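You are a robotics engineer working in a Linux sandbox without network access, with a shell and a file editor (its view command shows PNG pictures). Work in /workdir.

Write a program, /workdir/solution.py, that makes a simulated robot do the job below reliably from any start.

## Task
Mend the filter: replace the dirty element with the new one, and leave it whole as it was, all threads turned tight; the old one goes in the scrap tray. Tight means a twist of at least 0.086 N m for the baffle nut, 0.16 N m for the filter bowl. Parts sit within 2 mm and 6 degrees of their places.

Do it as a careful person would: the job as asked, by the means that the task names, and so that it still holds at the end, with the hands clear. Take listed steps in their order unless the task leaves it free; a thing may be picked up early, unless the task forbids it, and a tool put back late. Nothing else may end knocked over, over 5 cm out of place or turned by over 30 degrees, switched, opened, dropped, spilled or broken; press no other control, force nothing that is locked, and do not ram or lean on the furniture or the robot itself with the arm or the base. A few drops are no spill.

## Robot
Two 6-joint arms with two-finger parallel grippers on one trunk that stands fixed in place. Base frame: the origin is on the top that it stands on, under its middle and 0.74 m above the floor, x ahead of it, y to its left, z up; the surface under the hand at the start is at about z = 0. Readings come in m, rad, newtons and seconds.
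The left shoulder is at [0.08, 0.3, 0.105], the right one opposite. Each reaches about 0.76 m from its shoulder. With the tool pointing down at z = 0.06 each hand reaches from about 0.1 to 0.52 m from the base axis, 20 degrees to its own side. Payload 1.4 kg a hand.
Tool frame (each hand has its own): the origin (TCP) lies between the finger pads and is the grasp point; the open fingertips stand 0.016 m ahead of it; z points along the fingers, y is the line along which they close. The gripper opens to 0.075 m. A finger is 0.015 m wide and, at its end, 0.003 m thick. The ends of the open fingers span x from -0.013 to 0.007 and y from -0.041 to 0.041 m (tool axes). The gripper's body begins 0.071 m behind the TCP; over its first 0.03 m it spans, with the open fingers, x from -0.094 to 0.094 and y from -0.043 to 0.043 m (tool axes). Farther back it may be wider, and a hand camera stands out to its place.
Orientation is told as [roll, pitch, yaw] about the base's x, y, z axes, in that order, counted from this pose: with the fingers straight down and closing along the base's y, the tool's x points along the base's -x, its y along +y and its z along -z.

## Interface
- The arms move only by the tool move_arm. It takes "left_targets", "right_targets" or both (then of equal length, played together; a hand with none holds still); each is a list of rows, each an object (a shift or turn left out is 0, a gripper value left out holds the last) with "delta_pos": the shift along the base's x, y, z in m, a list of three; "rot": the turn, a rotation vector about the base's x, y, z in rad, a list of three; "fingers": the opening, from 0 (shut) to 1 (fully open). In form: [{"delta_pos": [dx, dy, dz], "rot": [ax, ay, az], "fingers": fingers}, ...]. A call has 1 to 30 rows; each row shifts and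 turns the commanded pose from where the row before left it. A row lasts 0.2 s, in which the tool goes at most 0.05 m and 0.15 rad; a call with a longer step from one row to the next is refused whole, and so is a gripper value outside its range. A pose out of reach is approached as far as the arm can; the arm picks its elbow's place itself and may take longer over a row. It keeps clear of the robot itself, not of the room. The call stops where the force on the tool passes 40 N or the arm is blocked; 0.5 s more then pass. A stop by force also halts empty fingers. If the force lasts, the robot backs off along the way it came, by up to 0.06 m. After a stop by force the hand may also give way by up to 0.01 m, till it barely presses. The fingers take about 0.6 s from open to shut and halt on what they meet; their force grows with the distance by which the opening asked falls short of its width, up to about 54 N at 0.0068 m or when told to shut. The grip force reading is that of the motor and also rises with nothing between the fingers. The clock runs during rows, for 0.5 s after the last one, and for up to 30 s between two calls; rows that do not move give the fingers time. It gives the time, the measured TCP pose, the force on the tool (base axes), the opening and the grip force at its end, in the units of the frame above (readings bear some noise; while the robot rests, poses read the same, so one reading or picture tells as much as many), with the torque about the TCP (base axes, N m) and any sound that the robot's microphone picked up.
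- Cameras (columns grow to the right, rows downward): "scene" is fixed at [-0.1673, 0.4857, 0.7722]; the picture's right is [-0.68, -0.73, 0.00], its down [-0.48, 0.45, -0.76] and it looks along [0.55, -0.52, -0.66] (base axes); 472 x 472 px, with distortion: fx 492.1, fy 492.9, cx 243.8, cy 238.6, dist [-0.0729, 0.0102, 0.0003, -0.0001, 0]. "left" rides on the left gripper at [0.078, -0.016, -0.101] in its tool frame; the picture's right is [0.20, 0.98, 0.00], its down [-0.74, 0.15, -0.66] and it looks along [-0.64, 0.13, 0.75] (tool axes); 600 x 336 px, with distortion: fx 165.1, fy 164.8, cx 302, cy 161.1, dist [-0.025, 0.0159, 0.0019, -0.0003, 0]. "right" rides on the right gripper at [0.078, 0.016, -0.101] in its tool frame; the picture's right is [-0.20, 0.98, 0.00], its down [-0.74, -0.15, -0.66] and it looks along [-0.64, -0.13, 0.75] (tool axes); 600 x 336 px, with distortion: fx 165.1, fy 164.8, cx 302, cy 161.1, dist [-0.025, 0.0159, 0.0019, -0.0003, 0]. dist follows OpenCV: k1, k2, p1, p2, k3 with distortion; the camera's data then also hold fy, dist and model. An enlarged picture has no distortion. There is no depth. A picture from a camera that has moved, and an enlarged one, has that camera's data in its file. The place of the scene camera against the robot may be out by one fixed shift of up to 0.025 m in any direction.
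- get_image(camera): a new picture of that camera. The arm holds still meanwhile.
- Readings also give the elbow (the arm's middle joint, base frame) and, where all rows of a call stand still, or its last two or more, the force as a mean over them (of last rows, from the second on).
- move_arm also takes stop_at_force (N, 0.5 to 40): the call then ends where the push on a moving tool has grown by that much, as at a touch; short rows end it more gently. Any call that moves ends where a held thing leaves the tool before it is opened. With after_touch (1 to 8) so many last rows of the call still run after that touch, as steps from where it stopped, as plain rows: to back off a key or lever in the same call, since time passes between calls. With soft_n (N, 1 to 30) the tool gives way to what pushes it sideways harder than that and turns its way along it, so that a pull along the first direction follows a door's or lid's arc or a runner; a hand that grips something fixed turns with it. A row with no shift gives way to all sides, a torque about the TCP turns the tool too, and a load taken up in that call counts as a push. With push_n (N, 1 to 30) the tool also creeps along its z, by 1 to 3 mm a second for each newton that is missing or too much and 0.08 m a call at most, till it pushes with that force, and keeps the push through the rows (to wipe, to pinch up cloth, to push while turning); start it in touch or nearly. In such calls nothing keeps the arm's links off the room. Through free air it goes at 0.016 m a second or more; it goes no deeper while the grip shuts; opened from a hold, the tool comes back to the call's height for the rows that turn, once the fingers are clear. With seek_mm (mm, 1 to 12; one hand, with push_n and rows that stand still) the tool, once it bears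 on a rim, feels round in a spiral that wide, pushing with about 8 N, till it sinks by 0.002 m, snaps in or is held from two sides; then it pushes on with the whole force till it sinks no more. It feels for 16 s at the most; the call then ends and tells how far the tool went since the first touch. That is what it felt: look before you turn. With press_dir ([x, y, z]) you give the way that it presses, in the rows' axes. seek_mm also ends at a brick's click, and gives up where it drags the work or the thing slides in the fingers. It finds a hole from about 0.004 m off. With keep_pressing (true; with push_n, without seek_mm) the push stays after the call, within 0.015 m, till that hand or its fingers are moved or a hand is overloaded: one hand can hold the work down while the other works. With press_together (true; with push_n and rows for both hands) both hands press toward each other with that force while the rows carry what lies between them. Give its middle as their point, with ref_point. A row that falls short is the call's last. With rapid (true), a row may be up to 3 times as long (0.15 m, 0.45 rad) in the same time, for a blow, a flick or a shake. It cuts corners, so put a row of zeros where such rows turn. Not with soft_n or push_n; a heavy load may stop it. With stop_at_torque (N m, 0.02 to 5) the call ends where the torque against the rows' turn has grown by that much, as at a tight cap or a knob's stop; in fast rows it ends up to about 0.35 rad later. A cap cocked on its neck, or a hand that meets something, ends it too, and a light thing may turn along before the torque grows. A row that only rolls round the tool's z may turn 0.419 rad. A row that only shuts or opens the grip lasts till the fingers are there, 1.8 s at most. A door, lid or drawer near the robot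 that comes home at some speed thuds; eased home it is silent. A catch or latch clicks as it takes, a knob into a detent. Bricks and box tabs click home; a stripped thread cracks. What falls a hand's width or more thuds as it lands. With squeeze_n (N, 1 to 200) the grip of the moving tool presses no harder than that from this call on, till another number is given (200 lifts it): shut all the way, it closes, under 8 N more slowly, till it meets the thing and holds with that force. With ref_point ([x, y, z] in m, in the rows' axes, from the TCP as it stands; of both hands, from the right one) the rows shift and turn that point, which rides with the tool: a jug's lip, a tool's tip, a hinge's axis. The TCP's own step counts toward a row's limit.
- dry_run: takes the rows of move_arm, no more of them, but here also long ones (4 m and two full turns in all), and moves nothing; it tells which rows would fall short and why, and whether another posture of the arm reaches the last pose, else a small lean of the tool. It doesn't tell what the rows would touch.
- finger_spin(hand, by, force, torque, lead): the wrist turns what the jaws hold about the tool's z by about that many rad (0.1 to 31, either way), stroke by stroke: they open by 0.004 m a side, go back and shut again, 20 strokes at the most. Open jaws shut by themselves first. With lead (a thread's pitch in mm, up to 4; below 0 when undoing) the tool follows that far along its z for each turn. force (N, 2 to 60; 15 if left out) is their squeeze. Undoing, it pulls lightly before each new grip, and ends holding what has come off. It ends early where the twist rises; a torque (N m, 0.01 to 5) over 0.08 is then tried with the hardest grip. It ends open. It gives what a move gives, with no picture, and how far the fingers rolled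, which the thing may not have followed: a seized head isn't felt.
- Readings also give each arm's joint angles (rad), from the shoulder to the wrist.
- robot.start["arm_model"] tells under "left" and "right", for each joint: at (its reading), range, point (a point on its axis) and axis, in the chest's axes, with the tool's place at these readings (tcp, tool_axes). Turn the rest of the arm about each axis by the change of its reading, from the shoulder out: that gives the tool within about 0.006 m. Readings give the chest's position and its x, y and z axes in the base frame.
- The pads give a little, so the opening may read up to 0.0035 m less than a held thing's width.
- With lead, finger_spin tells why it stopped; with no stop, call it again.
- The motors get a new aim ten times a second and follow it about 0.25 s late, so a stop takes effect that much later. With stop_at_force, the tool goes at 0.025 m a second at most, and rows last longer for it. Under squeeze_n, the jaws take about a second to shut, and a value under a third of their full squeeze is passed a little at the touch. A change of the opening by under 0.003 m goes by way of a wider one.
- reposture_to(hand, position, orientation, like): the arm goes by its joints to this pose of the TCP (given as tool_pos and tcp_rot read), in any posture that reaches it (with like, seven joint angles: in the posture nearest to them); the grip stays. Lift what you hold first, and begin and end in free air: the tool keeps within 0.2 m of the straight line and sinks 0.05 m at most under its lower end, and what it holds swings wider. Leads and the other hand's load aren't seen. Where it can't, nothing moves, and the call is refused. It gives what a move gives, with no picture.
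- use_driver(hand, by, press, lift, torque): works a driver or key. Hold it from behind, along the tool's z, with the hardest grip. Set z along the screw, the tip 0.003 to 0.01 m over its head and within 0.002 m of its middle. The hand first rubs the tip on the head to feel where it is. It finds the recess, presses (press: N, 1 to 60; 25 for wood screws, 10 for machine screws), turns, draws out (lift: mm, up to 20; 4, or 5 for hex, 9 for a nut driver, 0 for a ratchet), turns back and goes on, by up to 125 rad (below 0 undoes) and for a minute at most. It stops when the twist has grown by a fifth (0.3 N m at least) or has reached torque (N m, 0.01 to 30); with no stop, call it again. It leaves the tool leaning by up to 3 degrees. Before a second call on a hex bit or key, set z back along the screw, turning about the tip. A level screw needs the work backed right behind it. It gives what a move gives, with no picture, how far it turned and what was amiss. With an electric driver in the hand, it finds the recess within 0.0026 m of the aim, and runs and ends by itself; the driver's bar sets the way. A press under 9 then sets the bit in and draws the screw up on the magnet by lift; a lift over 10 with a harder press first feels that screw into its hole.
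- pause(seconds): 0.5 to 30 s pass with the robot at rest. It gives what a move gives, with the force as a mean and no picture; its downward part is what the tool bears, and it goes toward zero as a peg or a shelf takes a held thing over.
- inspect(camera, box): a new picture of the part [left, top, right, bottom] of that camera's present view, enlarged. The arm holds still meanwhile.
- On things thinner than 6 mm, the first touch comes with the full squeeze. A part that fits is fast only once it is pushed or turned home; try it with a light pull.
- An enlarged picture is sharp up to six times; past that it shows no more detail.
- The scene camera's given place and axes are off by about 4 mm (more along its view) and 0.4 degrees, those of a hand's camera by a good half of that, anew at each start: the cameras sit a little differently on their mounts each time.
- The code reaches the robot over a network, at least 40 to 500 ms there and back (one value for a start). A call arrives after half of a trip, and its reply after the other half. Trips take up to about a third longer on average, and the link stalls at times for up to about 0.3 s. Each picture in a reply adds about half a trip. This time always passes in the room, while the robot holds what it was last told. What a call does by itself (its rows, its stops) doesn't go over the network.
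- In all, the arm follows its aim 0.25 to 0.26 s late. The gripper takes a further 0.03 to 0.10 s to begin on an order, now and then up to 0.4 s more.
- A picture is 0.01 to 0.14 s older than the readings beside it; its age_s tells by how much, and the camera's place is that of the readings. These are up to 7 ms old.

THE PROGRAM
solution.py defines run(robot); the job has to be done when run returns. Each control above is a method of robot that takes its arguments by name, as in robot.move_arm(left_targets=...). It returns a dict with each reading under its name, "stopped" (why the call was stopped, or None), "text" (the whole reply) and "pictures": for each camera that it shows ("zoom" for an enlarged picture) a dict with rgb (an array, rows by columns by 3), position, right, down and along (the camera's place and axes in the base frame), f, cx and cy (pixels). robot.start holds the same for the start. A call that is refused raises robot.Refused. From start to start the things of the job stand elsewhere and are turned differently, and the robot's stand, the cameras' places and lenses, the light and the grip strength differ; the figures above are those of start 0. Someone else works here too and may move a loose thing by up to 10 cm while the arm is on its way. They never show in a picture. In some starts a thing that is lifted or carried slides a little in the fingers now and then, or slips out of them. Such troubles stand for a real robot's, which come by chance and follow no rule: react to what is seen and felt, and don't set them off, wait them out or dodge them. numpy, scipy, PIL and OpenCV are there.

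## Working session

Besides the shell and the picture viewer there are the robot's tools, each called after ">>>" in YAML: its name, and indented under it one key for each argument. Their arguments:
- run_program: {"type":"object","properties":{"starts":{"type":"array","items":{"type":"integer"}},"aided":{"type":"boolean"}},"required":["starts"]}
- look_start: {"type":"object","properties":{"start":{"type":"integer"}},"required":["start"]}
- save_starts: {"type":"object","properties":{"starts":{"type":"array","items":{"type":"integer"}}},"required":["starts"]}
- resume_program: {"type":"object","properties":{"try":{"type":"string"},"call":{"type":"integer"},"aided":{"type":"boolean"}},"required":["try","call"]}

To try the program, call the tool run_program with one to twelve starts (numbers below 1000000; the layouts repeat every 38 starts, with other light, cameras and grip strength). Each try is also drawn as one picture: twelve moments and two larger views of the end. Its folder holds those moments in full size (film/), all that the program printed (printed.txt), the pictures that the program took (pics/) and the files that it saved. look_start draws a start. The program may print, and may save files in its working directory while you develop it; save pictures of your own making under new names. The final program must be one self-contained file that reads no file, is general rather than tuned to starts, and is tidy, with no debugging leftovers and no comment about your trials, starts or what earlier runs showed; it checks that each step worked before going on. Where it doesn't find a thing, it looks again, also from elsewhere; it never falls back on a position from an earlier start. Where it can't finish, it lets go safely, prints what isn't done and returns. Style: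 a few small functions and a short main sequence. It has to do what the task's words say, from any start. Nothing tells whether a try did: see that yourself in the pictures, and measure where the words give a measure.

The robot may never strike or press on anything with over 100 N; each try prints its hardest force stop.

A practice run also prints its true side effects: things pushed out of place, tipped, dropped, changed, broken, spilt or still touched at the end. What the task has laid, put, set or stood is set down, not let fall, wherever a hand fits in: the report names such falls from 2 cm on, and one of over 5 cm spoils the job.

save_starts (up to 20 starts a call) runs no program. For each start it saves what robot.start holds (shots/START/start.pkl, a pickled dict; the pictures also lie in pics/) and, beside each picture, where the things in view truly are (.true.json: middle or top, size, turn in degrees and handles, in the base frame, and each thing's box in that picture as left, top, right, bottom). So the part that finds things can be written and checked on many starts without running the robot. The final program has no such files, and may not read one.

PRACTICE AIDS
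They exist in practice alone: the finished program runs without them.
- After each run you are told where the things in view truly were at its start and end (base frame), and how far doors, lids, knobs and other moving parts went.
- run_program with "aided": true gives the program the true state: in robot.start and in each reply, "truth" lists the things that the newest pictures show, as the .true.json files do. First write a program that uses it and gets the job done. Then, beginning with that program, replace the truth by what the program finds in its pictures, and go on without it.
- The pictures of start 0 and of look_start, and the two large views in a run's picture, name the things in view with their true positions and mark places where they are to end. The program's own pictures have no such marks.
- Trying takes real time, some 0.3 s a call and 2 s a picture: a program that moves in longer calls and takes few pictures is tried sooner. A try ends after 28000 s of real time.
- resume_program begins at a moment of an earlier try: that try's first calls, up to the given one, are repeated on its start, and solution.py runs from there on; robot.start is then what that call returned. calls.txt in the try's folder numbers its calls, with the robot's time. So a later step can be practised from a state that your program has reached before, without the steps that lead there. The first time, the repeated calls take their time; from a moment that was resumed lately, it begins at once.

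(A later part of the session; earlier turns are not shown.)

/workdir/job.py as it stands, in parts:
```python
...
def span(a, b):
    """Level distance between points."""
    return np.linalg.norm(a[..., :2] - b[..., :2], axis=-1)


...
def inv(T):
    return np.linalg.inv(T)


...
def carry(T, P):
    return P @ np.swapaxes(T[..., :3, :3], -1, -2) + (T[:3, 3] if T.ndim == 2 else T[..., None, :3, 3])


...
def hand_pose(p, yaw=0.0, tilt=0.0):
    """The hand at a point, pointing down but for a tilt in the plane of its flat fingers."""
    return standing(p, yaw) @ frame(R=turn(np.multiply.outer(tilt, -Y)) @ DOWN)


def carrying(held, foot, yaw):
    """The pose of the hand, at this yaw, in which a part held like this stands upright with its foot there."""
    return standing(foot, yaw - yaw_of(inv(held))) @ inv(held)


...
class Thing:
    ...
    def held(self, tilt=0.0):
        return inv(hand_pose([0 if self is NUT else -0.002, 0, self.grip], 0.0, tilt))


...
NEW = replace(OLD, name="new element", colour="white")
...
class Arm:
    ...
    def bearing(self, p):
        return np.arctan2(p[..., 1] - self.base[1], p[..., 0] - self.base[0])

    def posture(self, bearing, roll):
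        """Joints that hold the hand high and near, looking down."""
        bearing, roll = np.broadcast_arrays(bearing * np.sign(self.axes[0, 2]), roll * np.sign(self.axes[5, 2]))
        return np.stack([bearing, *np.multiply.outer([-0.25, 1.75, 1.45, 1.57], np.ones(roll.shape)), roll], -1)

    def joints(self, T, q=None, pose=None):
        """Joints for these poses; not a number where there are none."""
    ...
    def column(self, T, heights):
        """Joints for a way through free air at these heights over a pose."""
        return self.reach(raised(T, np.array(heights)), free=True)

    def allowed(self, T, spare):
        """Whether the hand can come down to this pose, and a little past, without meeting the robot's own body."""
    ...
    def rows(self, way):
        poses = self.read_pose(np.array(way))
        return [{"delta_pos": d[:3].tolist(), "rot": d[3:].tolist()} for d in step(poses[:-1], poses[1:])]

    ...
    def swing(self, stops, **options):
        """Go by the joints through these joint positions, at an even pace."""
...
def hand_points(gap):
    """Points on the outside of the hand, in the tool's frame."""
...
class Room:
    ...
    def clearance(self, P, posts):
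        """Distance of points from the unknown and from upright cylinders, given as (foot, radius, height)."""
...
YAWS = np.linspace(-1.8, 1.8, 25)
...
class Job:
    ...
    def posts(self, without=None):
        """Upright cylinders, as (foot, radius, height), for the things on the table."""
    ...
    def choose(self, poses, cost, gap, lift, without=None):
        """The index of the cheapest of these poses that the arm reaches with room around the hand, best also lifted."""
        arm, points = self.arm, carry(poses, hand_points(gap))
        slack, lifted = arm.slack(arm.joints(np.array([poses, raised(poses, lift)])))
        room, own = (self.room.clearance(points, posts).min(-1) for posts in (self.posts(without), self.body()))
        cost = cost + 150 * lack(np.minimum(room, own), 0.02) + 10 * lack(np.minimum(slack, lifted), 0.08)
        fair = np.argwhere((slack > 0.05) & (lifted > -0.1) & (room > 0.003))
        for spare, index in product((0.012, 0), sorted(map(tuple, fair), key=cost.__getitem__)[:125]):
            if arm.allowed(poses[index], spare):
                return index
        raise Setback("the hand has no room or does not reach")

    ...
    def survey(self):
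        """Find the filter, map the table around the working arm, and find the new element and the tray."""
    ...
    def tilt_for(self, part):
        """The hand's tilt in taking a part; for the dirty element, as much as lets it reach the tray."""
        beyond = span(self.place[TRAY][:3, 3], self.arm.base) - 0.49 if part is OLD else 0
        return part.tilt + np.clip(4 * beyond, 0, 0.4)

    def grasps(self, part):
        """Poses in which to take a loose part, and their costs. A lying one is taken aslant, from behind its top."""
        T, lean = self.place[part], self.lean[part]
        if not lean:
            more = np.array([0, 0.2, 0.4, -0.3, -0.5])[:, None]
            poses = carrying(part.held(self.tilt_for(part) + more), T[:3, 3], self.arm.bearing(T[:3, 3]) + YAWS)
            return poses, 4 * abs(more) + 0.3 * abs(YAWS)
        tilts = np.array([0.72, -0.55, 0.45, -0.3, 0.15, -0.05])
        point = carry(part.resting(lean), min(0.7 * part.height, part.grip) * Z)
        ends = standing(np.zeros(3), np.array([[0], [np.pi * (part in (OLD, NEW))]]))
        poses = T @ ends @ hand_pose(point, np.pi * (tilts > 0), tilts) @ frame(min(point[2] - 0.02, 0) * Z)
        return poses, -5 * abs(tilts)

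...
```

View /tmp/s208.png

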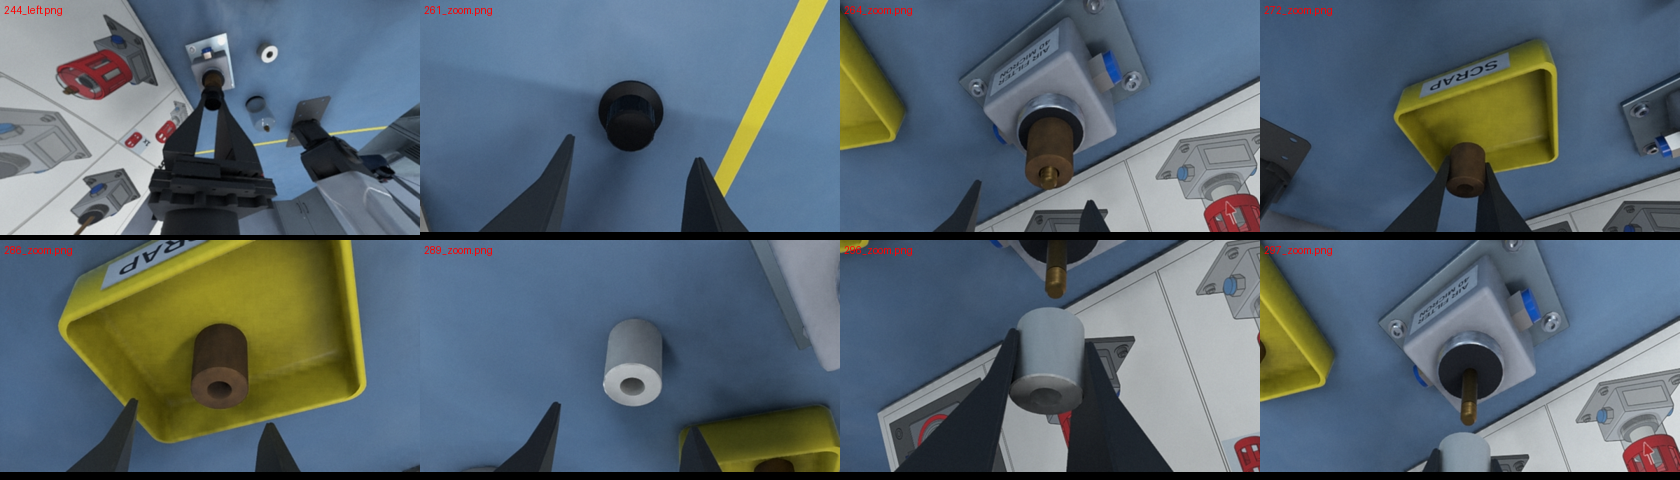

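```bash
cd /workdir && grep -n "^YAWS\|^SWEEP\|^LOOKOUTS" job.py && cat job.py > solution.py && cat >> solution.py <<'E'


def run(robot):
    np.set_printoptions(precision=3, suppress=True, linewidth=220)
    job = Job(robot)
    job.survey()
    arm, T = job.arm, job.place[NEW]
    arm.swing([arm.posture(0, 0)])
    print("place", T[:3, 3], "base", arm.base, "span", span(T[:3, 3], arm.base), "errors", arm.errors)
    yaws = np.array([-1.6, -1.2, -0.8, -0.4, -0.2, 0, 0.2, 0.4, 0.8, 1.2, 1.6])
    print("yaws", yaws)
    said = set()
    for grip in (0.023, 0.032):
        for tilt in (0.3, 0, -0.2, -0.35, -0.5, -0.65):
            row = []
            for yaw in yaws:
                P = carrying(inv(hand_pose([-0.002, 0, grip], 0.0, tilt)), T[:3, 3], arm.bearing(T[:3, 3]) + yaw)
                slack = arm.slack(arm.joints(P[None]))[0]
                best = "-"
                if slack > 0.05:
                    best = "no"
                    for spare in (0, 0.006, 0.012, 0.02):
                        if not arm.allowed(P, spare):
                            break
                        best = f"{spare * 1000:.0f}"
                room = job.room.clearance(carry(P[None], hand_points(0.0492)), job.posts(NEW)).min()
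                row.append(f"{best:>3}/{slack:5.2f}/{room*1000:3.0f}")
            print(f"grip {grip} tilt {tilt:5.2f}", " ".join(row))
    P = carrying(NEW.held(0.0), T[:3, 3], arm.bearing(T[:3, 3]))
    way = [*np.linspace(arm.aim, arm.posture(arm.bearing(T[:3, 3]), 0.0), 12), *arm.column(P, [0.1, 0.05, 0])]
    print(robot.dry_run(**{arm.side + "_targets": arm.rows(way)})["text"][:600])
E
```

```text
764:LOOKOUTS = [(0, 1.4), (0, 0), (0, -1.4), (-0.7, -0.7), (-0.7, 1.4), (0.7, 0.7), (0.7, -1.4), (1.1, 0), (-1.1, 0)]
765:SWEEP = 1.9  # a stroke rolls the hand from this far to one side to as far to the other
766:YAWS = np.linspace(-1.8, 1.8, 25)
```

>>> run_program:
  starts: [202,50,88]
  aided: true

```text
start 202: the program ran to its end; ended at 128 s after 199 calls; force stops 0; side effects: none; picture: runs/050_start202/film.png
truly, at the start (base frame, m): new element middle [0.138, -0.249, 0.014], turned 176.0 degrees; baffle nut middle [0.268, -0.375, 0.091], turned -90.0 degrees; filter bowl middle [0.268, -0.375, 0.086], turned -90.0 degrees; bowl guard middle [0.268, -0.375, 0.074], turned -90.0 degrees; dirty element middle [0.268, -0.375, 0.068], turned -90.0 degrees; signal tower leaflet middle [0.537, 0.185, 0.133], turned -90.0 degrees; air filter leaflet middle [0.458, -0.431, 0.133], turned -93.0 degrees; buzzer middle [0.318, 0.06, 0.014], turned 90.0 degrees; scrap tray middle [0.119, -0.486, 0.015], turned -39.0 degrees; red lens middle [0.198, 0.08, 0.029], turned 90.0 degrees; green lens middle [0.228, -0.005, 0.029], turned 90.0 degrees
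truly, at the end (base frame, m): new element middle [0.138, -0.249, 0.014], turned 176.0 degrees; baffle nut middle [0.268, -0.375, 0.091], turned -90.0 degrees; filter bowl middle [0.268, -0.375, 0.086], turned -90.0 degrees; bowl guard middle [0.268, -0.375, 0.074], turned -90.0 degrees; dirty element middle [0.268, -0.375, 0.068], turned -90.0 degrees; scrap tray top [0.119, -0.486, 0.004], turned 141.0 degrees; air filter leaflet middle [0.458, -0.431, 0.133], turned -93.0 degrees; red lens middle [0.198, 0.08, 0.029], turned 90.0 degrees; scrap tray middle [0.119, -0.486, 0.015], turned -39.0 degrees; buzzer middle [0.318, 0.06, 0.014], turned 90.0 degrees; signal tower leaflet middle [0.537, 0.185, 0.133], turned -90.0 degrees; green lens middle [0.228, -0.005, 0.029], turned 90.0 degrees
13 -0.002 -0.037 -0.    -0.    -0.002  0.003 -0.005  0.001  0.269 -0.379 -3.158]
yaws [-1.6 -1.2 -0.8 -0.4 -0.2  0.   0.2  0.4  0.8  1.2  1.6]
grip 0.023 tilt  0.30  no/ 0.30/ 74  no/ 0.37/ 81  no/ 0.36/ 68  no/ 0.35/ 80  no/ 0.34/ 94  no/ 0.34/102  no/ 0.34/ 90  no/ 0.35/ 79  no/ 0.36/ 80  no/ 0.37/ 47  no/ 0.30/ 27
grip 0.023 tilt  0.00  no/ 0.38/ 51  no/ 0.42/ 56  no/ 0.44/ 48  no/ 0.46/ 69  no/ 0.46/ 86  no/ 0.47/ 98  no/ 0.46/ 96  no/ 0.46/ 95  no/ 0.44/ 92  no/ 0.42/ 57  no/ 0.38/ 49
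grip 0.023 tilt -0.20  no/ 0.40/ 34  no/ 0.43/ 41  no/ 0.44/ 33  no/ 0.45/ 62  no/ 0.45/ 82  no/ 0.45/ 96  no/ 0.45/ 95  no/ 0.45/ 97  no/ 0.44/ 93  no/ 0.43/ 70  no/ 0.40/ 69
grip 0.023 tilt -0.35  no/ 0.42/ 28  no/ 0.42/ 35  no/ 0.41/ 30   0/ 0.40/ 61  no/ 0.40/ 82  no/ 0.40/ 94  no/ 0.40/ 95  no/ 0.40/ 98  no/ 0.41/ 98  no/ 0.42/ 84  no/ 0.42/ 88
grip 0.023 tilt -0.50  no/ 0.42/ 26  no/ 0.40/ 33  no/ 0.38/ 28   6/ 0.35/ 61  no/ 0.35/ 82  no/ 0.35/ 91  no/ 0.35/ 94  no/ 0.35/100  no/ 0.37/105  no/ 0.40/100  no/ 0.42/107
grip 0.023 tilt -0.65  no/ 0.41/ 26  no/ 0.37/ 33  20/ 0.33/ 28  12/ 0.30/ 61   0/ 0.29/ 82  no/ 0.29/ 89  no/ 0.29/ 94  no/ 0.30/102  no/ 0.33/109  no/ 0.37/113  no/ 0.41/121
grip 0.032 tilt  0.30  no/ 0.26/ 74  no/ 0.33/ 81  no/ 0.39/ 68  no/ 0.38/ 80  no/ 0.38/ 94  no/ 0.38/105  no/ 0.38/ 96  no/ 0.38/ 85  no/ 0.40/ 86  no/ 0.33/ 47  no/ 0.26/ 27
grip 0.032 tilt  0.00  no/ 0.34/ 55  no/ 0.39/ 62  no/ 0.42/ 52  no/ 0.44/ 73  no/ 0.44/ 89  no/ 0.44/100  no/ 0.44/ 99  no/ 0.44/ 98  no/ 0.42/ 92  no/ 0.39/ 57  no/ 0.34/ 49
grip 0.032 tilt -0.20  no/ 0.36/ 38  no/ 0.39/ 44  no/ 0.40/ 37  no/ 0.40/ 64  no/ 0.40/ 84  no/ 0.40/ 98  no/ 0.40/ 99  no/ 0.40/100  no/ 0.40/ 94  no/ 0.39/ 71  no/ 0.36/ 71
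grip 0.032 tilt -0.35  no/ 0.37/ 30  no/ 0.38/ 37  no/ 0.37/ 30   0/ 0.36/ 61  no/ 0.36/ 82  no/ 0.36/ 97  no/ 0.36/ 98  no/ 0.36/102  no/ 0.37/ 99  no/ 0.37/ 86  no/ 0.37/ 90
grip 0.032 tilt -0.50  no/ 0.37/ 26  no/ 0.36/ 33  no/ 0.33/ 28   6/ 0.31/ 61   0/ 0.31/ 82  no/ 0.30/ 95  no/ 0.31/ 98  no/ 0.31/103  no/ 0.33/107  no/ 0.35/102  no/ 0.37/110
grip 0.032 tilt -0.65  no/ 0.36/ 26  no/ 0.33/ 33  no/ 0.29/ 28  12/ 0.26/ 61   0/ 0.25/ 82  no/ 0.25/ 92  no/ 0.25/ 97  no/ 0.26/104  no/ 0.29/109  no/ 0.33/113  no/ 0.36/121
right hand would fall short: row 13, 14 (row 13: the arm would meet the robot's body; short by 0.04 m and 0.0 rad; no clear posture reaches the last pose from here; it does with the tool turned by [-0.506, 0.105, 0.017] rad about the base axes)

start 50: the program ran to its end; ended at 110 s after 209 calls; force stops 0; side effects: none; picture: runs/050_start50/film.png
truly, at the start (base frame, m): baffle nut middle [0.268, -0.375, 0.091], turned -90.0 degrees; filter bowl middle [0.268, -0.375, 0.086], turned -90.0 degrees; bowl guard middle [0.268, -0.375, 0.074], turned -90.0 degrees; dirty element middle [0.268, -0.375, 0.068], turned -90.0 degrees; scrap tray top [0.119, -0.486, 0.004], turned 141.0 degrees; signal tower leaflet middle [0.537, 0.185, 0.133], turned -90.0 degrees; air filter leaflet middle [0.458, -0.431, 0.133], turned -93.0 degrees; buzzer middle [0.318, 0.06, 0.014], turned 90.0 degrees; scrap tray middle [0.119, -0.486, 0.015], turned -39.0 degrees; red lens middle [0.198, 0.08, 0.029], turned 90.0 degrees; green lens middle [0.228, -0.005, 0.029], turned 90.0 degrees
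truly, at the end (base frame, m): baffle nut middle [0.268, -0.375, 0.091], turned -90.0 degrees; filter bowl middle [0.268, -0.375, 0.086], turned -90.0 degrees; bowl guard middle [0.268, -0.375, 0.074], turned -90.0 degrees; dirty element middle [0.268, -0.375, 0.068], turned -90.0 degrees; scrap tray top [0.119, -0.486, 0.004], turned 141.0 degrees; air filter leaflet middle [0.458, -0.431, 0.133], turned -93.0 degrees; red lens middle [0.198, 0.08, 0.029], turned 90.0 degrees; scrap tray middle [0.119, -0.486, 0.015], turned -39.0 degrees; buzzer middle [0.318, 0.06, 0.014], turned 90.0 degrees; signal tower leaflet middle [0.537, 0.185, 0.133], turned -90.0 degrees; green lens middle [0.228, -0.005, 0.029], turned 90.0 degrees
9  0.004 -0.031 -0.     0.    -0.002  0.002 -0.007  0.001  0.27  -0.379 -0.014]
yaws [-1.6 -1.2 -0.8 -0.4 -0.2  0.   0.2  0.4  0.8  1.2  1.6]
grip 0.023 tilt  0.30  no/ 0.31/ 74  no/ 0.37/ 81  no/ 0.35/ 68  no/ 0.34/ 80  no/ 0.34/ 93  no/ 0.34/101  no/ 0.34/ 91  no/ 0.34/ 78  no/ 0.36/ 80  no/ 0.38/ 47  no/ 0.31/ 27
grip 0.023 tilt  0.00  no/ 0.38/ 50  no/ 0.41/ 56  no/ 0.44/ 48  no/ 0.46/ 68  no/ 0.46/ 85  no/ 0.46/ 98  no/ 0.46/ 96  no/ 0.46/ 94  no/ 0.44/ 93  no/ 0.41/ 57  no/ 0.38/ 49
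grip 0.023 tilt -0.20  no/ 0.39/ 34  no/ 0.44/ 42  no/ 0.45/ 33  no/ 0.45/ 61  no/ 0.45/ 82  no/ 0.45/ 96  no/ 0.45/ 95  no/ 0.45/ 96  no/ 0.45/ 94  no/ 0.44/ 70  no/ 0.40/ 69
grip 0.023 tilt -0.35  no/ 0.41/ 28  no/ 0.43/ 36  no/ 0.42/ 29   0/ 0.41/ 60  no/ 0.40/ 81  no/ 0.40/ 93  no/ 0.40/ 94  no/ 0.41/ 98  no/ 0.42/ 98  no/ 0.43/ 84  no/ 0.41/ 87
grip 0.023 tilt -0.50  no/ 0.43/ 26  no/ 0.41/ 33  20/ 0.38/ 28   6/ 0.36/ 60  no/ 0.35/ 81  no/ 0.35/ 91  no/ 0.35/ 94  no/ 0.36/100  no/ 0.38/105  no/ 0.41/100  no/ 0.43/107
grip 0.023 tilt -0.65  no/ 0.42/ 26  no/ 0.38/ 33  20/ 0.33/ 28  12/ 0.30/ 60   6/ 0.29/ 81  no/ 0.29/ 88  no/ 0.29/ 94  no/ 0.30/101  no/ 0.33/109  no/ 0.37/112  no/ 0.42/121
grip 0.032 tilt  0.30  no/ 0.27/ 74  no/ 0.34/ 81  no/ 0.39/ 68  no/ 0.38/ 80  no/ 0.37/ 93  no/ 0.37/104  no/ 0.37/ 96  no/ 0.38/ 84  no/ 0.39/ 86  no/ 0.34/ 47  no/ 0.27/ 27
grip 0.032 tilt  0.00  no/ 0.34/ 55  no/ 0.39/ 61  no/ 0.43/ 52  no/ 0.44/ 72  no/ 0.45/ 88  no/ 0.45/100  no/ 0.45/ 99  no/ 0.44/ 98  no/ 0.42/ 93  no/ 0.39/ 57  no/ 0.34/ 49
grip 0.032 tilt -0.20  no/ 0.37/ 37  no/ 0.39/ 44  no/ 0.40/ 36   0/ 0.41/ 63  no/ 0.41/ 83  no/ 0.41/ 98  no/ 0.41/ 98  no/ 0.40/100  no/ 0.40/ 95  no/ 0.39/ 71  no/ 0.37/ 70
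grip 0.032 tilt -0.35  no/ 0.37/ 29  no/ 0.38/ 38  no/ 0.37/ 29   6/ 0.36/ 60  no/ 0.36/ 81  no/ 0.36/ 97  no/ 0.36/ 98  no/ 0.36/101  no/ 0.37/100  no/ 0.38/ 86  no/ 0.37/ 89
grip 0.032 tilt -0.50  no/ 0.38/ 26  no/ 0.36/ 33  no/ 0.34/ 28  12/ 0.32/ 60   0/ 0.31/ 81  no/ 0.31/ 94  no/ 0.31/ 97  no/ 0.32/103  no/ 0.33/107  no/ 0.36/102  no/ 0.37/109
grip 0.032 tilt -0.65  no/ 0.37/ 26  no/ 0.33/ 33  no/ 0.29/ 28  12/ 0.26/ 60   6/ 0.25/ 81  no/ 0.25/ 91  no/ 0.25/ 96  no/ 0.26/104  no/ 0.29/109  no/ 0.33/112  no/ 0.37/121
right hand would fall short: row 13, 14 (row 13: the arm would meet the robot's body; short by 0.038 m and 0.0 rad; no clear posture reaches the last pose from here; it does with the tool turned by [-0.506, 0.105, 0.017] rad about the base axes)

start 88: the program ran to its end; ended at 87 s after 197 calls; force stops 0; side effects: none; picture: runs/050_start88/film.png
truly, at the start (base frame, m): new element middle [0.138, -0.249, 0.014], turned 176.0 degrees; baffle nut middle [0.268, -0.375, 0.091], turned -90.0 degrees; filter bowl middle [0.268, -0.375, 0.086], turned -90.0 degrees; bowl guard middle [0.268, -0.375, 0.074], turned -90.0 degrees; dirty element middle [0.268, -0.375, 0.068], turned -90.0 degrees; signal tower leaflet middle [0.537, 0.185, 0.133], turned -90.0 degrees; air filter leaflet middle [0.458, -0.431, 0.133], turned -93.0 degrees; buzzer middle [0.318, 0.06, 0.014], turned 90.0 degrees; scrap tray middle [0.119, -0.486, 0.015], turned -39.0 degrees; red lens middle [0.198, 0.08, 0.029], turned 90.0 degrees; green lens middle [0.228, -0.005, 0.029], turned 90.0 degrees
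truly, at the end (base frame, m): new element middle [0.138, -0.249, 0.014], turned 176.0 degrees; baffle nut middle [0.268, -0.375, 0.091], turned -90.0 degrees; filter bowl middle [0.268, -0.375, 0.086], turned -90.0 degrees; bowl guard middle [0.268, -0.375, 0.074], turned -90.0 degrees; dirty element middle [0.268, -0.375, 0.068], turned -90.0 degrees; scrap tray top [0.119, -0.486, 0.004], turned 141.0 degrees; air filter leaflet middle [0.458, -0.431, 0.133], turned -93.0 degrees; red lens middle [0.198, 0.08, 0.029], turned 90.0 degrees; scrap tray middle [0.119, -0.486, 0.015], turned -39.0 degrees; buzzer middle [0.318, 0.06, 0.014], turned 90.0 degrees; signal tower leaflet middle [0.537, 0.185, 0.133], turned -90.0 degrees; green lens middle [0.228, -0.005, 0.029], turned 90.0 degrees
  -0.007 -0.031  0.     0.    -0.001 -0.002 -0.005  0.001  0.27  -0.381 -3.166]
yaws [-1.6 -1.2 -0.8 -0.4 -0.2  0.   0.2  0.4  0.8  1.2  1.6]
grip 0.023 tilt  0.30  no/ 0.30/ 73  no/ 0.38/ 81  no/ 0.36/ 68  no/ 0.34/ 80  no/ 0.34/ 93  no/ 0.34/101  no/ 0.34/ 91  no/ 0.34/ 79  no/ 0.36/ 80  no/ 0.38/ 48  no/ 0.31/ 27
grip 0.023 tilt  0.00  no/ 0.38/ 50  no/ 0.42/ 57  no/ 0.44/ 48  no/ 0.46/ 68  no/ 0.46/ 85  no/ 0.46/ 98  no/ 0.46/ 96  no/ 0.46/ 94  no/ 0.44/ 93  no/ 0.42/ 57  no/ 0.38/ 49
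grip 0.023 tilt -0.20  no/ 0.40/ 34  no/ 0.44/ 42  no/ 0.44/ 33  no/ 0.45/ 61  no/ 0.45/ 81  no/ 0.45/ 96  no/ 0.45/ 95  no/ 0.45/ 96  no/ 0.45/ 94  no/ 0.44/ 70  no/ 0.40/ 69
grip 0.023 tilt -0.35  no/ 0.42/ 28  no/ 0.42/ 36  no/ 0.41/ 29   0/ 0.40/ 60  no/ 0.40/ 81  no/ 0.40/ 93  no/ 0.40/ 94  no/ 0.40/ 98  no/ 0.42/ 98  no/ 0.43/ 84  no/ 0.41/ 87
grip 0.023 tilt -0.50  no/ 0.42/ 25  no/ 0.40/ 33  no/ 0.37/ 27   6/ 0.35/ 60  no/ 0.35/ 81  no/ 0.35/ 91  no/ 0.35/ 94  no/ 0.35/100  no/ 0.38/105  no/ 0.40/100  no/ 0.42/107
grip 0.023 tilt -0.65  no/ 0.41/ 25  no/ 0.37/ 34  no/ 0.33/ 27  12/ 0.30/ 60   0/ 0.29/ 81  no/ 0.28/ 88  no/ 0.29/ 93  no/ 0.30/101  no/ 0.33/109  no/ 0.37/112  no/ 0.42/121
grip 0.032 tilt  0.30  no/ 0.26/ 73  no/ 0.34/ 81  no/ 0.39/ 68  no/ 0.38/ 80  no/ 0.38/ 93  no/ 0.37/104  no/ 0.38/ 96  no/ 0.38/ 85  no/ 0.39/ 86  no/ 0.34/ 48  no/ 0.27/ 27
grip 0.032 tilt  0.00  no/ 0.34/ 54  no/ 0.39/ 62  no/ 0.42/ 52  no/ 0.44/ 72  no/ 0.45/ 88  no/ 0.45/100  no/ 0.45/ 99  no/ 0.44/ 98  no/ 0.42/ 93  no/ 0.39/ 57  no/ 0.34/ 49
grip 0.032 tilt -0.20  no/ 0.36/ 37  no/ 0.39/ 45  no/ 0.40/ 36   0/ 0.40/ 63  no/ 0.40/ 83  no/ 0.40/ 98  no/ 0.40/ 98  no/ 0.40/100  no/ 0.40/ 95  no/ 0.39/ 71  no/ 0.36/ 70
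grip 0.032 tilt -0.35  no/ 0.37/ 29  no/ 0.38/ 38  no/ 0.37/ 29   6/ 0.36/ 60  no/ 0.36/ 81  no/ 0.36/ 97  no/ 0.36/ 98  no/ 0.36/101  no/ 0.37/100  no/ 0.38/ 86  no/ 0.37/ 89
grip 0.032 tilt -0.50  no/ 0.37/ 25  no/ 0.36/ 33  no/ 0.33/ 27   6/ 0.31/ 60   0/ 0.31/ 81  no/ 0.30/ 94  no/ 0.31/ 97  no/ 0.31/103  no/ 0.33/108  no/ 0.36/102  no/ 0.37/109
grip 0.032 tilt -0.65  no/ 0.36/ 25  no/ 0.33/ 34  no/ 0.29/ 27   6/ 0.26/ 60   0/ 0.25/ 81  no/ 0.25/ 92  no/ 0.25/ 96  no/ 0.26/104  no/ 0.29/109  no/ 0.33/112  no/ 0.37/121
right hand would fall short: row 13, 14 (row 13: the arm would meet the robot's body; short by 0.034 m and 0.0 rad; no clear posture reaches the last pose from here; it does with the tool turned by [-0.506, 0.105, 0.017] rad about the base axes)
```

```bash
cd /workdir && cp job.py solution.py && cmp job.py solution.py && echo restored && for s in 202 50 88; do echo "== $s"; cat runs/050_start$s/printed.txt; done
```

```text
restored
== 202
place [ 0.141 -0.251  0.002] base [ 0.06  -0.3    0.064] span 0.09431163216546096 errors [-0.008 -0.01   0.013 -0.017  0.029  0.031 -0.013 -0.002 -0.037 -0.    -0.    -0.002  0.003 -0.005  0.001  0.269 -0.379 -3.158]
yaws [-1.6 -1.2 -0.8 -0.4 -0.2  0.   0.2  0.4  0.8  1.2  1.6]
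grip 0.023 tilt  0.30  no/ 0.30/ 74  no/ 0.37/ 81  no/ 0.36/ 68  no/ 0.35/ 80  no/ 0.34/ 94  no/ 0.34/102  no/ 0.34/ 90  no/ 0.35/ 79  no/ 0.36/ 80  no/ 0.37/ 47  no/ 0.30/ 27
grip 0.023 tilt  0.00  no/ 0.38/ 51  no/ 0.42/ 56  no/ 0.44/ 48  no/ 0.46/ 69  no/ 0.46/ 86  no/ 0.47/ 98  no/ 0.46/ 96  no/ 0.46/ 95  no/ 0.44/ 92  no/ 0.42/ 57  no/ 0.38/ 49
grip 0.023 tilt -0.20  no/ 0.40/ 34  no/ 0.43/ 41  no/ 0.44/ 33  no/ 0.45/ 62  no/ 0.45/ 82  no/ 0.45/ 96  no/ 0.45/ 95  no/ 0.45/ 97  no/ 0.44/ 93  no/ 0.43/ 70  no/ 0.40/ 69
grip 0.023 tilt -0.35  no/ 0.42/ 28  no/ 0.42/ 35  no/ 0.41/ 30   0/ 0.40/ 61  no/ 0.40/ 82  no/ 0.40/ 94  no/ 0.40/ 95  no/ 0.40/ 98  no/ 0.41/ 98  no/ 0.42/ 84  no/ 0.42/ 88
grip 0.023 tilt -0.50  no/ 0.42/ 26  no/ 0.40/ 33  no/ 0.38/ 28   6/ 0.35/ 61  no/ 0.35/ 82  no/ 0.35/ 91  no/ 0.35/ 94  no/ 0.35/100  no/ 0.37/105  no/ 0.40/100  no/ 0.42/107
grip 0.023 tilt -0.65  no/ 0.41/ 26  no/ 0.37/ 33  20/ 0.33/ 28  12/ 0.30/ 61   0/ 0.29/ 82  no/ 0.29/ 89  no/ 0.29/ 94  no/ 0.30/102  no/ 0.33/109  no/ 0.37/113  no/ 0.41/121
grip 0.032 tilt  0.30  no/ 0.26/ 74  no/ 0.33/ 81  no/ 0.39/ 68  no/ 0.38/ 80  no/ 0.38/ 94  no/ 0.38/105  no/ 0.38/ 96  no/ 0.38/ 85  no/ 0.40/ 86  no/ 0.33/ 47  no/ 0.26/ 27
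grip 0.032 tilt  0.00  no/ 0.34/ 55  no/ 0.39/ 62  no/ 0.42/ 52  no/ 0.44/ 73  no/ 0.44/ 89  no/ 0.44/100  no/ 0.44/ 99  no/ 0.44/ 98  no/ 0.42/ 92  no/ 0.39/ 57  no/ 0.34/ 49
grip 0.032 tilt -0.20  no/ 0.36/ 38  no/ 0.39/ 44  no/ 0.40/ 37  no/ 0.40/ 64  no/ 0.40/ 84  no/ 0.40/ 98  no/ 0.40/ 99  no/ 0.40/100  no/ 0.40/ 94  no/ 0.39/ 71  no/ 0.36/ 71
grip 0.032 tilt -0.35  no/ 0.37/ 30  no/ 0.38/ 37  no/ 0.37/ 30   0/ 0.36/ 61  no/ 0.36/ 82  no/ 0.36/ 97  no/ 0.36/ 98  no/ 0.36/102  no/ 0.37/ 99  no/ 0.37/ 86  no/ 0.37/ 90
grip 0.032 tilt -0.50  no/ 0.37/ 26  no/ 0.36/ 33  no/ 0.33/ 28   6/ 0.31/ 61   0/ 0.31/ 82  no/ 0.30/ 95  no/ 0.31/ 98  no/ 0.31/103  no/ 0.33/107  no/ 0.35/102  no/ 0.37/110
grip 0.032 tilt -0.65  no/ 0.36/ 26  no/ 0.33/ 33  no/ 0.29/ 28  12/ 0.26/ 61   0/ 0.25/ 82  no/ 0.25/ 92  no/ 0.25/ 97  no/ 0.26/104  no/ 0.29/109  no/ 0.33/113  no/ 0.36/121
right hand would fall short: row 13, 14 (row 13: the arm would meet the robot's body; short by 0.04 m and 0.0 rad; no clear posture reaches the last pose from here; it does with the tool turned by [-0.506, 0.105, 0.017] rad about the base axes)
== 50
place [ 0.141 -0.251  0.001] base [ 0.06  -0.3    0.064] span 0.094864382863596 errors [-0.006 -0.006  0.011 -0.016  0.03   0.026 -0.009  0.004 -0.031 -0.     0.    -0.002  0.002 -0.007  0.001  0.27  -0.379 -0.014]
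yaws [-1.6 -1.2 -0.8 -0.4 -0.2  0.   0.2  0.4  0.8  1.2  1.6]
grip 0.023 tilt  0.30  no/ 0.31/ 74  no/ 0.37/ 81  no/ 0.35/ 68  no/ 0.34/ 80  no/ 0.34/ 93  no/ 0.34/101  no/ 0.34/ 91  no/ 0.34/ 78  no/ 0.36/ 80  no/ 0.38/ 47  no/ 0.31/ 27
grip 0.023 tilt  0.00  no/ 0.38/ 50  no/ 0.41/ 56  no/ 0.44/ 48  no/ 0.46/ 68  no/ 0.46/ 85  no/ 0.46/ 98  no/ 0.46/ 96  no/ 0.46/ 94  no/ 0.44/ 93  no/ 0.41/ 57  no/ 0.38/ 49
grip 0.023 tilt -0.20  no/ 0.39/ 34  no/ 0.44/ 42  no/ 0.45/ 33  no/ 0.45/ 61  no/ 0.45/ 82  no/ 0.45/ 96  no/ 0.45/ 95  no/ 0.45/ 96  no/ 0.45/ 94  no/ 0.44/ 70  no/ 0.40/ 69
grip 0.023 tilt -0.35  no/ 0.41/ 28  no/ 0.43/ 36  no/ 0.42/ 29   0/ 0.41/ 60  no/ 0.40/ 81  no/ 0.40/ 93  no/ 0.40/ 94  no/ 0.41/ 98  no/ 0.42/ 98  no/ 0.43/ 84  no/ 0.41/ 87
grip 0.023 tilt -0.50  no/ 0.43/ 26  no/ 0.41/ 33  20/ 0.38/ 28   6/ 0.36/ 60  no/ 0.35/ 81  no/ 0.35/ 91  no/ 0.35/ 94  no/ 0.36/100  no/ 0.38/105  no/ 0.41/100  no/ 0.43/107
grip 0.023 tilt -0.65  no/ 0.42/ 26  no/ 0.38/ 33  20/ 0.33/ 28  12/ 0.30/ 60   6/ 0.29/ 81  no/ 0.29/ 88  no/ 0.29/ 94  no/ 0.30/101  no/ 0.33/109  no/ 0.37/112  no/ 0.42/121
grip 0.032 tilt  0.30  no/ 0.27/ 74  no/ 0.34/ 81  no/ 0.39/ 68  no/ 0.38/ 80  no/ 0.37/ 93  no/ 0.37/104  no/ 0.37/ 96  no/ 0.38/ 84  no/ 0.39/ 86  no/ 0.34/ 47  no/ 0.27/ 27
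grip 0.032 tilt  0.00  no/ 0.34/ 55  no/ 0.39/ 61  no/ 0.43/ 52  no/ 0.44/ 72  no/ 0.45/ 88  no/ 0.45/100  no/ 0.45/ 99  no/ 0.44/ 98  no/ 0.42/ 93  no/ 0.39/ 57  no/ 0.34/ 49
grip 0.032 tilt -0.20  no/ 0.37/ 37  no/ 0.39/ 44  no/ 0.40/ 36   0/ 0.41/ 63  no/ 0.41/ 83  no/ 0.41/ 98  no/ 0.41/ 98  no/ 0.40/100  no/ 0.40/ 95  no/ 0.39/ 71  no/ 0.37/ 70
grip 0.032 tilt -0.35  no/ 0.37/ 29  no/ 0.38/ 38  no/ 0.37/ 29   6/ 0.36/ 60  no/ 0.36/ 81  no/ 0.36/ 97  no/ 0.36/ 98  no/ 0.36/101  no/ 0.37/100  no/ 0.38/ 86  no/ 0.37/ 89
grip 0.032 tilt -0.50  no/ 0.38/ 26  no/ 0.36/ 33  no/ 0.34/ 28  12/ 0.32/ 60   0/ 0.31/ 81  no/ 0.31/ 94  no/ 0.31/ 97  no/ 0.32/103  no/ 0.33/107  no/ 0.36/102  no/ 0.37/109
grip 0.032 tilt -0.65  no/ 0.37/ 26  no/ 0.33/ 33  no/ 0.29/ 28  12/ 0.26/ 60   6/ 0.25/ 81  no/ 0.25/ 91  no/ 0.25/ 96  no/ 0.26/104  no/ 0.29/109  no/ 0.33/112  no/ 0.37/121
right hand would fall short: row 13, 14 (row 13: the arm would meet the robot's body; short by 0.038 m and 0.0 rad; no clear posture reaches the last pose from here; it does with the tool turned by [-0.506, 0.105, 0.017] rad about the base axes)
== 88
place [ 0.143 -0.252  0.001] base [ 0.06  -0.3    0.064] span 0.09573718080323079 errors [-0.015 -0.004  0.006 -0.017  0.029  0.031 -0.    -0.007 -0.031  0.     0.    -0.001 -0.002 -0.005  0.001  0.27  -0.381 -3.166]
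yaws [-1.6 -1.2 -0.8 -0.4 -0.2  0.   0.2  0.4  0.8  1.2  1.6]
grip 0.023 tilt  0.30  no/ 0.30/ 73  no/ 0.38/ 81  no/ 0.36/ 68  no/ 0.34/ 80  no/ 0.34/ 93  no/ 0.34/101  no/ 0.34/ 91  no/ 0.34/ 79  no/ 0.36/ 80  no/ 0.38/ 48  no/ 0.31/ 27
grip 0.023 tilt  0.00  no/ 0.38/ 50  no/ 0.42/ 57  no/ 0.44/ 48  no/ 0.46/ 68  no/ 0.46/ 85  no/ 0.46/ 98  no/ 0.46/ 96  no/ 0.46/ 94  no/ 0.44/ 93  no/ 0.42/ 57  no/ 0.38/ 49
grip 0.023 tilt -0.20  no/ 0.40/ 34  no/ 0.44/ 42  no/ 0.44/ 33  no/ 0.45/ 61  no/ 0.45/ 81  no/ 0.45/ 96  no/ 0.45/ 95  no/ 0.45/ 96  no/ 0.45/ 94  no/ 0.44/ 70  no/ 0.40/ 69
grip 0.023 tilt -0.35  no/ 0.42/ 28  no/ 0.42/ 36  no/ 0.41/ 29   0/ 0.40/ 60  no/ 0.40/ 81  no/ 0.40/ 93  no/ 0.40/ 94  no/ 0.40/ 98  no/ 0.42/ 98  no/ 0.43/ 84  no/ 0.41/ 87
grip 0.023 tilt -0.50  no/ 0.42/ 25  no/ 0.40/ 33  no/ 0.37/ 27   6/ 0.35/ 60  no/ 0.35/ 81  no/ 0.35/ 91  no/ 0.35/ 94  no/ 0.35/100  no/ 0.38/105  no/ 0.40/100  no/ 0.42/107
grip 0.023 tilt -0.65  no/ 0.41/ 25  no/ 0.37/ 34  no/ 0.33/ 27  12/ 0.30/ 60   0/ 0.29/ 81  no/ 0.28/ 88  no/ 0.29/ 93  no/ 0.30/101  no/ 0.33/109  no/ 0.37/112  no/ 0.42/121
grip 0.032 tilt  0.30  no/ 0.26/ 73  no/ 0.34/ 81  no/ 0.39/ 68  no/ 0.38/ 80  no/ 0.38/ 93  no/ 0.37/104  no/ 0.38/ 96  no/ 0.38/ 85  no/ 0.39/ 86  no/ 0.34/ 48  no/ 0.27/ 27
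grip 0.032 tilt  0.00  no/ 0.34/ 54  no/ 0.39/ 62  no/ 0.42/ 52  no/ 0.44/ 72  no/ 0.45/ 88  no/ 0.45/100  no/ 0.45/ 99  no/ 0.44/ 98  no/ 0.42/ 93  no/ 0.39/ 57  no/ 0.34/ 49
grip 0.032 tilt -0.20  no/ 0.36/ 37  no/ 0.39/ 45  no/ 0.40/ 36   0/ 0.40/ 63  no/ 0.40/ 83  no/ 0.40/ 98  no/ 0.40/ 98  no/ 0.40/100  no/ 0.40/ 95  no/ 0.39/ 71  no/ 0.36/ 70
grip 0.032 tilt -0.35  no/ 0.37/ 29  no/ 0.38/ 38  no/ 0.37/ 29   6/ 0.36/ 60  no/ 0.36/ 81  no/ 0.36/ 97  no/ 0.36/ 98  no/ 0.36/101  no/ 0.37/100  no/ 0.38/ 86  no/ 0.37/ 89
grip 0.032 tilt -0.50  no/ 0.37/ 25  no/ 0.36/ 33  no/ 0.33/ 27   6/ 0.31/ 60   0/ 0.31/ 81  no/ 0.30/ 94  no/ 0.31/ 97  no/ 0.31/103  no/ 0.33/108  no/ 0.36/102  no/ 0.37/109
grip 0.032 tilt -0.65  no/ 0.36/ 25  no/ 0.33/ 34  no/ 0.29/ 27   6/ 0.26/ 60   0/ 0.25/ 81  no/ 0.25/ 92  no/ 0.25/ 96  no/ 0.26/104  no/ 0.29/109  no/ 0.33/112  no/ 0.37/121
right hand would fall short: row 13, 14 (row 13: the arm would meet the robot's body; short by 0.034 m and 0.0 rad; no clear posture reaches the last pose from here; it does with the tool turned by [-0.506, 0.105, 0.017] rad about the base axes)
```

```bash
cd /workdir && python3 - <<'E'
s=open('job.py').read()
old='''            more = np.array([0, 0.2, 0.4, -0.3, -0.5])[:, None]
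            poses = carrying(part.held(self.tilt_for(part) + more), T[:3, 3], self.arm.bearing(T[:3, 3]) + YAWS)
            return poses, 4 * abs(more) + 0.3 * abs(YAWS)
'''
new='''            more = np.array([0, 0.2, 0.4, -0.3, -0.5, -0.8])[:, None]
            held = part.held(np.maximum(self.tilt_for(part) + more, -0.5))
            return carrying(held, T[:3, 3], self.arm.bearing(T[:3, 3]) + YAWS), 4 * abs(more) + 0.3 * abs(YAWS)
'''
assert s.count(old)==1; s=s.replace(old,new)
old='product((0.012, 0), sorted(map(tuple, fair), key=cost.__getitem__)[:125])'
new='product((0.012, 0.006, 0), sorted(map(tuple, fair), key=cost.__getitem__)[:150])'
assert s.count(old)==1; s=s.replace(old,new)
open('job.py','w').write(s)
E
awk 'length>120' job.py; grep -n "^GUARD" -A1 job.py; cp job.py solution.py && cp job.py job_v9.py && diff job_v8.py solution.py
```

```text
369:GUARD = Thing("bowl guard", guard_edges, "red", match=(0.75, 0.7), radius=0.026, height=0.06,
370-              width=0.0512, grip=0.044, tilt=0.3, squeeze=25, seat=0.044, mouth=0.114)
827c827
<         for spare, index in product((0.012, 0), sorted(map(tuple, fair), key=cost.__getitem__)[:125]):
---
>         for spare, index in product((0.012, 0.006, 0), sorted(map(tuple, fair), key=cost.__getitem__)[:150]):
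1031,1033c1031,1033
<             more = np.array([0, 0.2, 0.4, -0.3, -0.5])[:, None]
<             poses = carrying(part.held(self.tilt_for(part) + more), T[:3, 3], self.arm.bearing(T[:3, 3]) + YAWS)
<             return poses, 4 * abs(more) + 0.3 * abs(YAWS)
---
>             more = np.array([0, 0.2, 0.4, -0.3, -0.5, -0.8])[:, None]
>             held = part.held(np.maximum(self.tilt_for(part) + more, -0.5))
>             return carrying(held, T[:3, 3], self.arm.bearing(T[:3, 3]) + YAWS), 4 * abs(more) + 0.3 * abs(YAWS)
```

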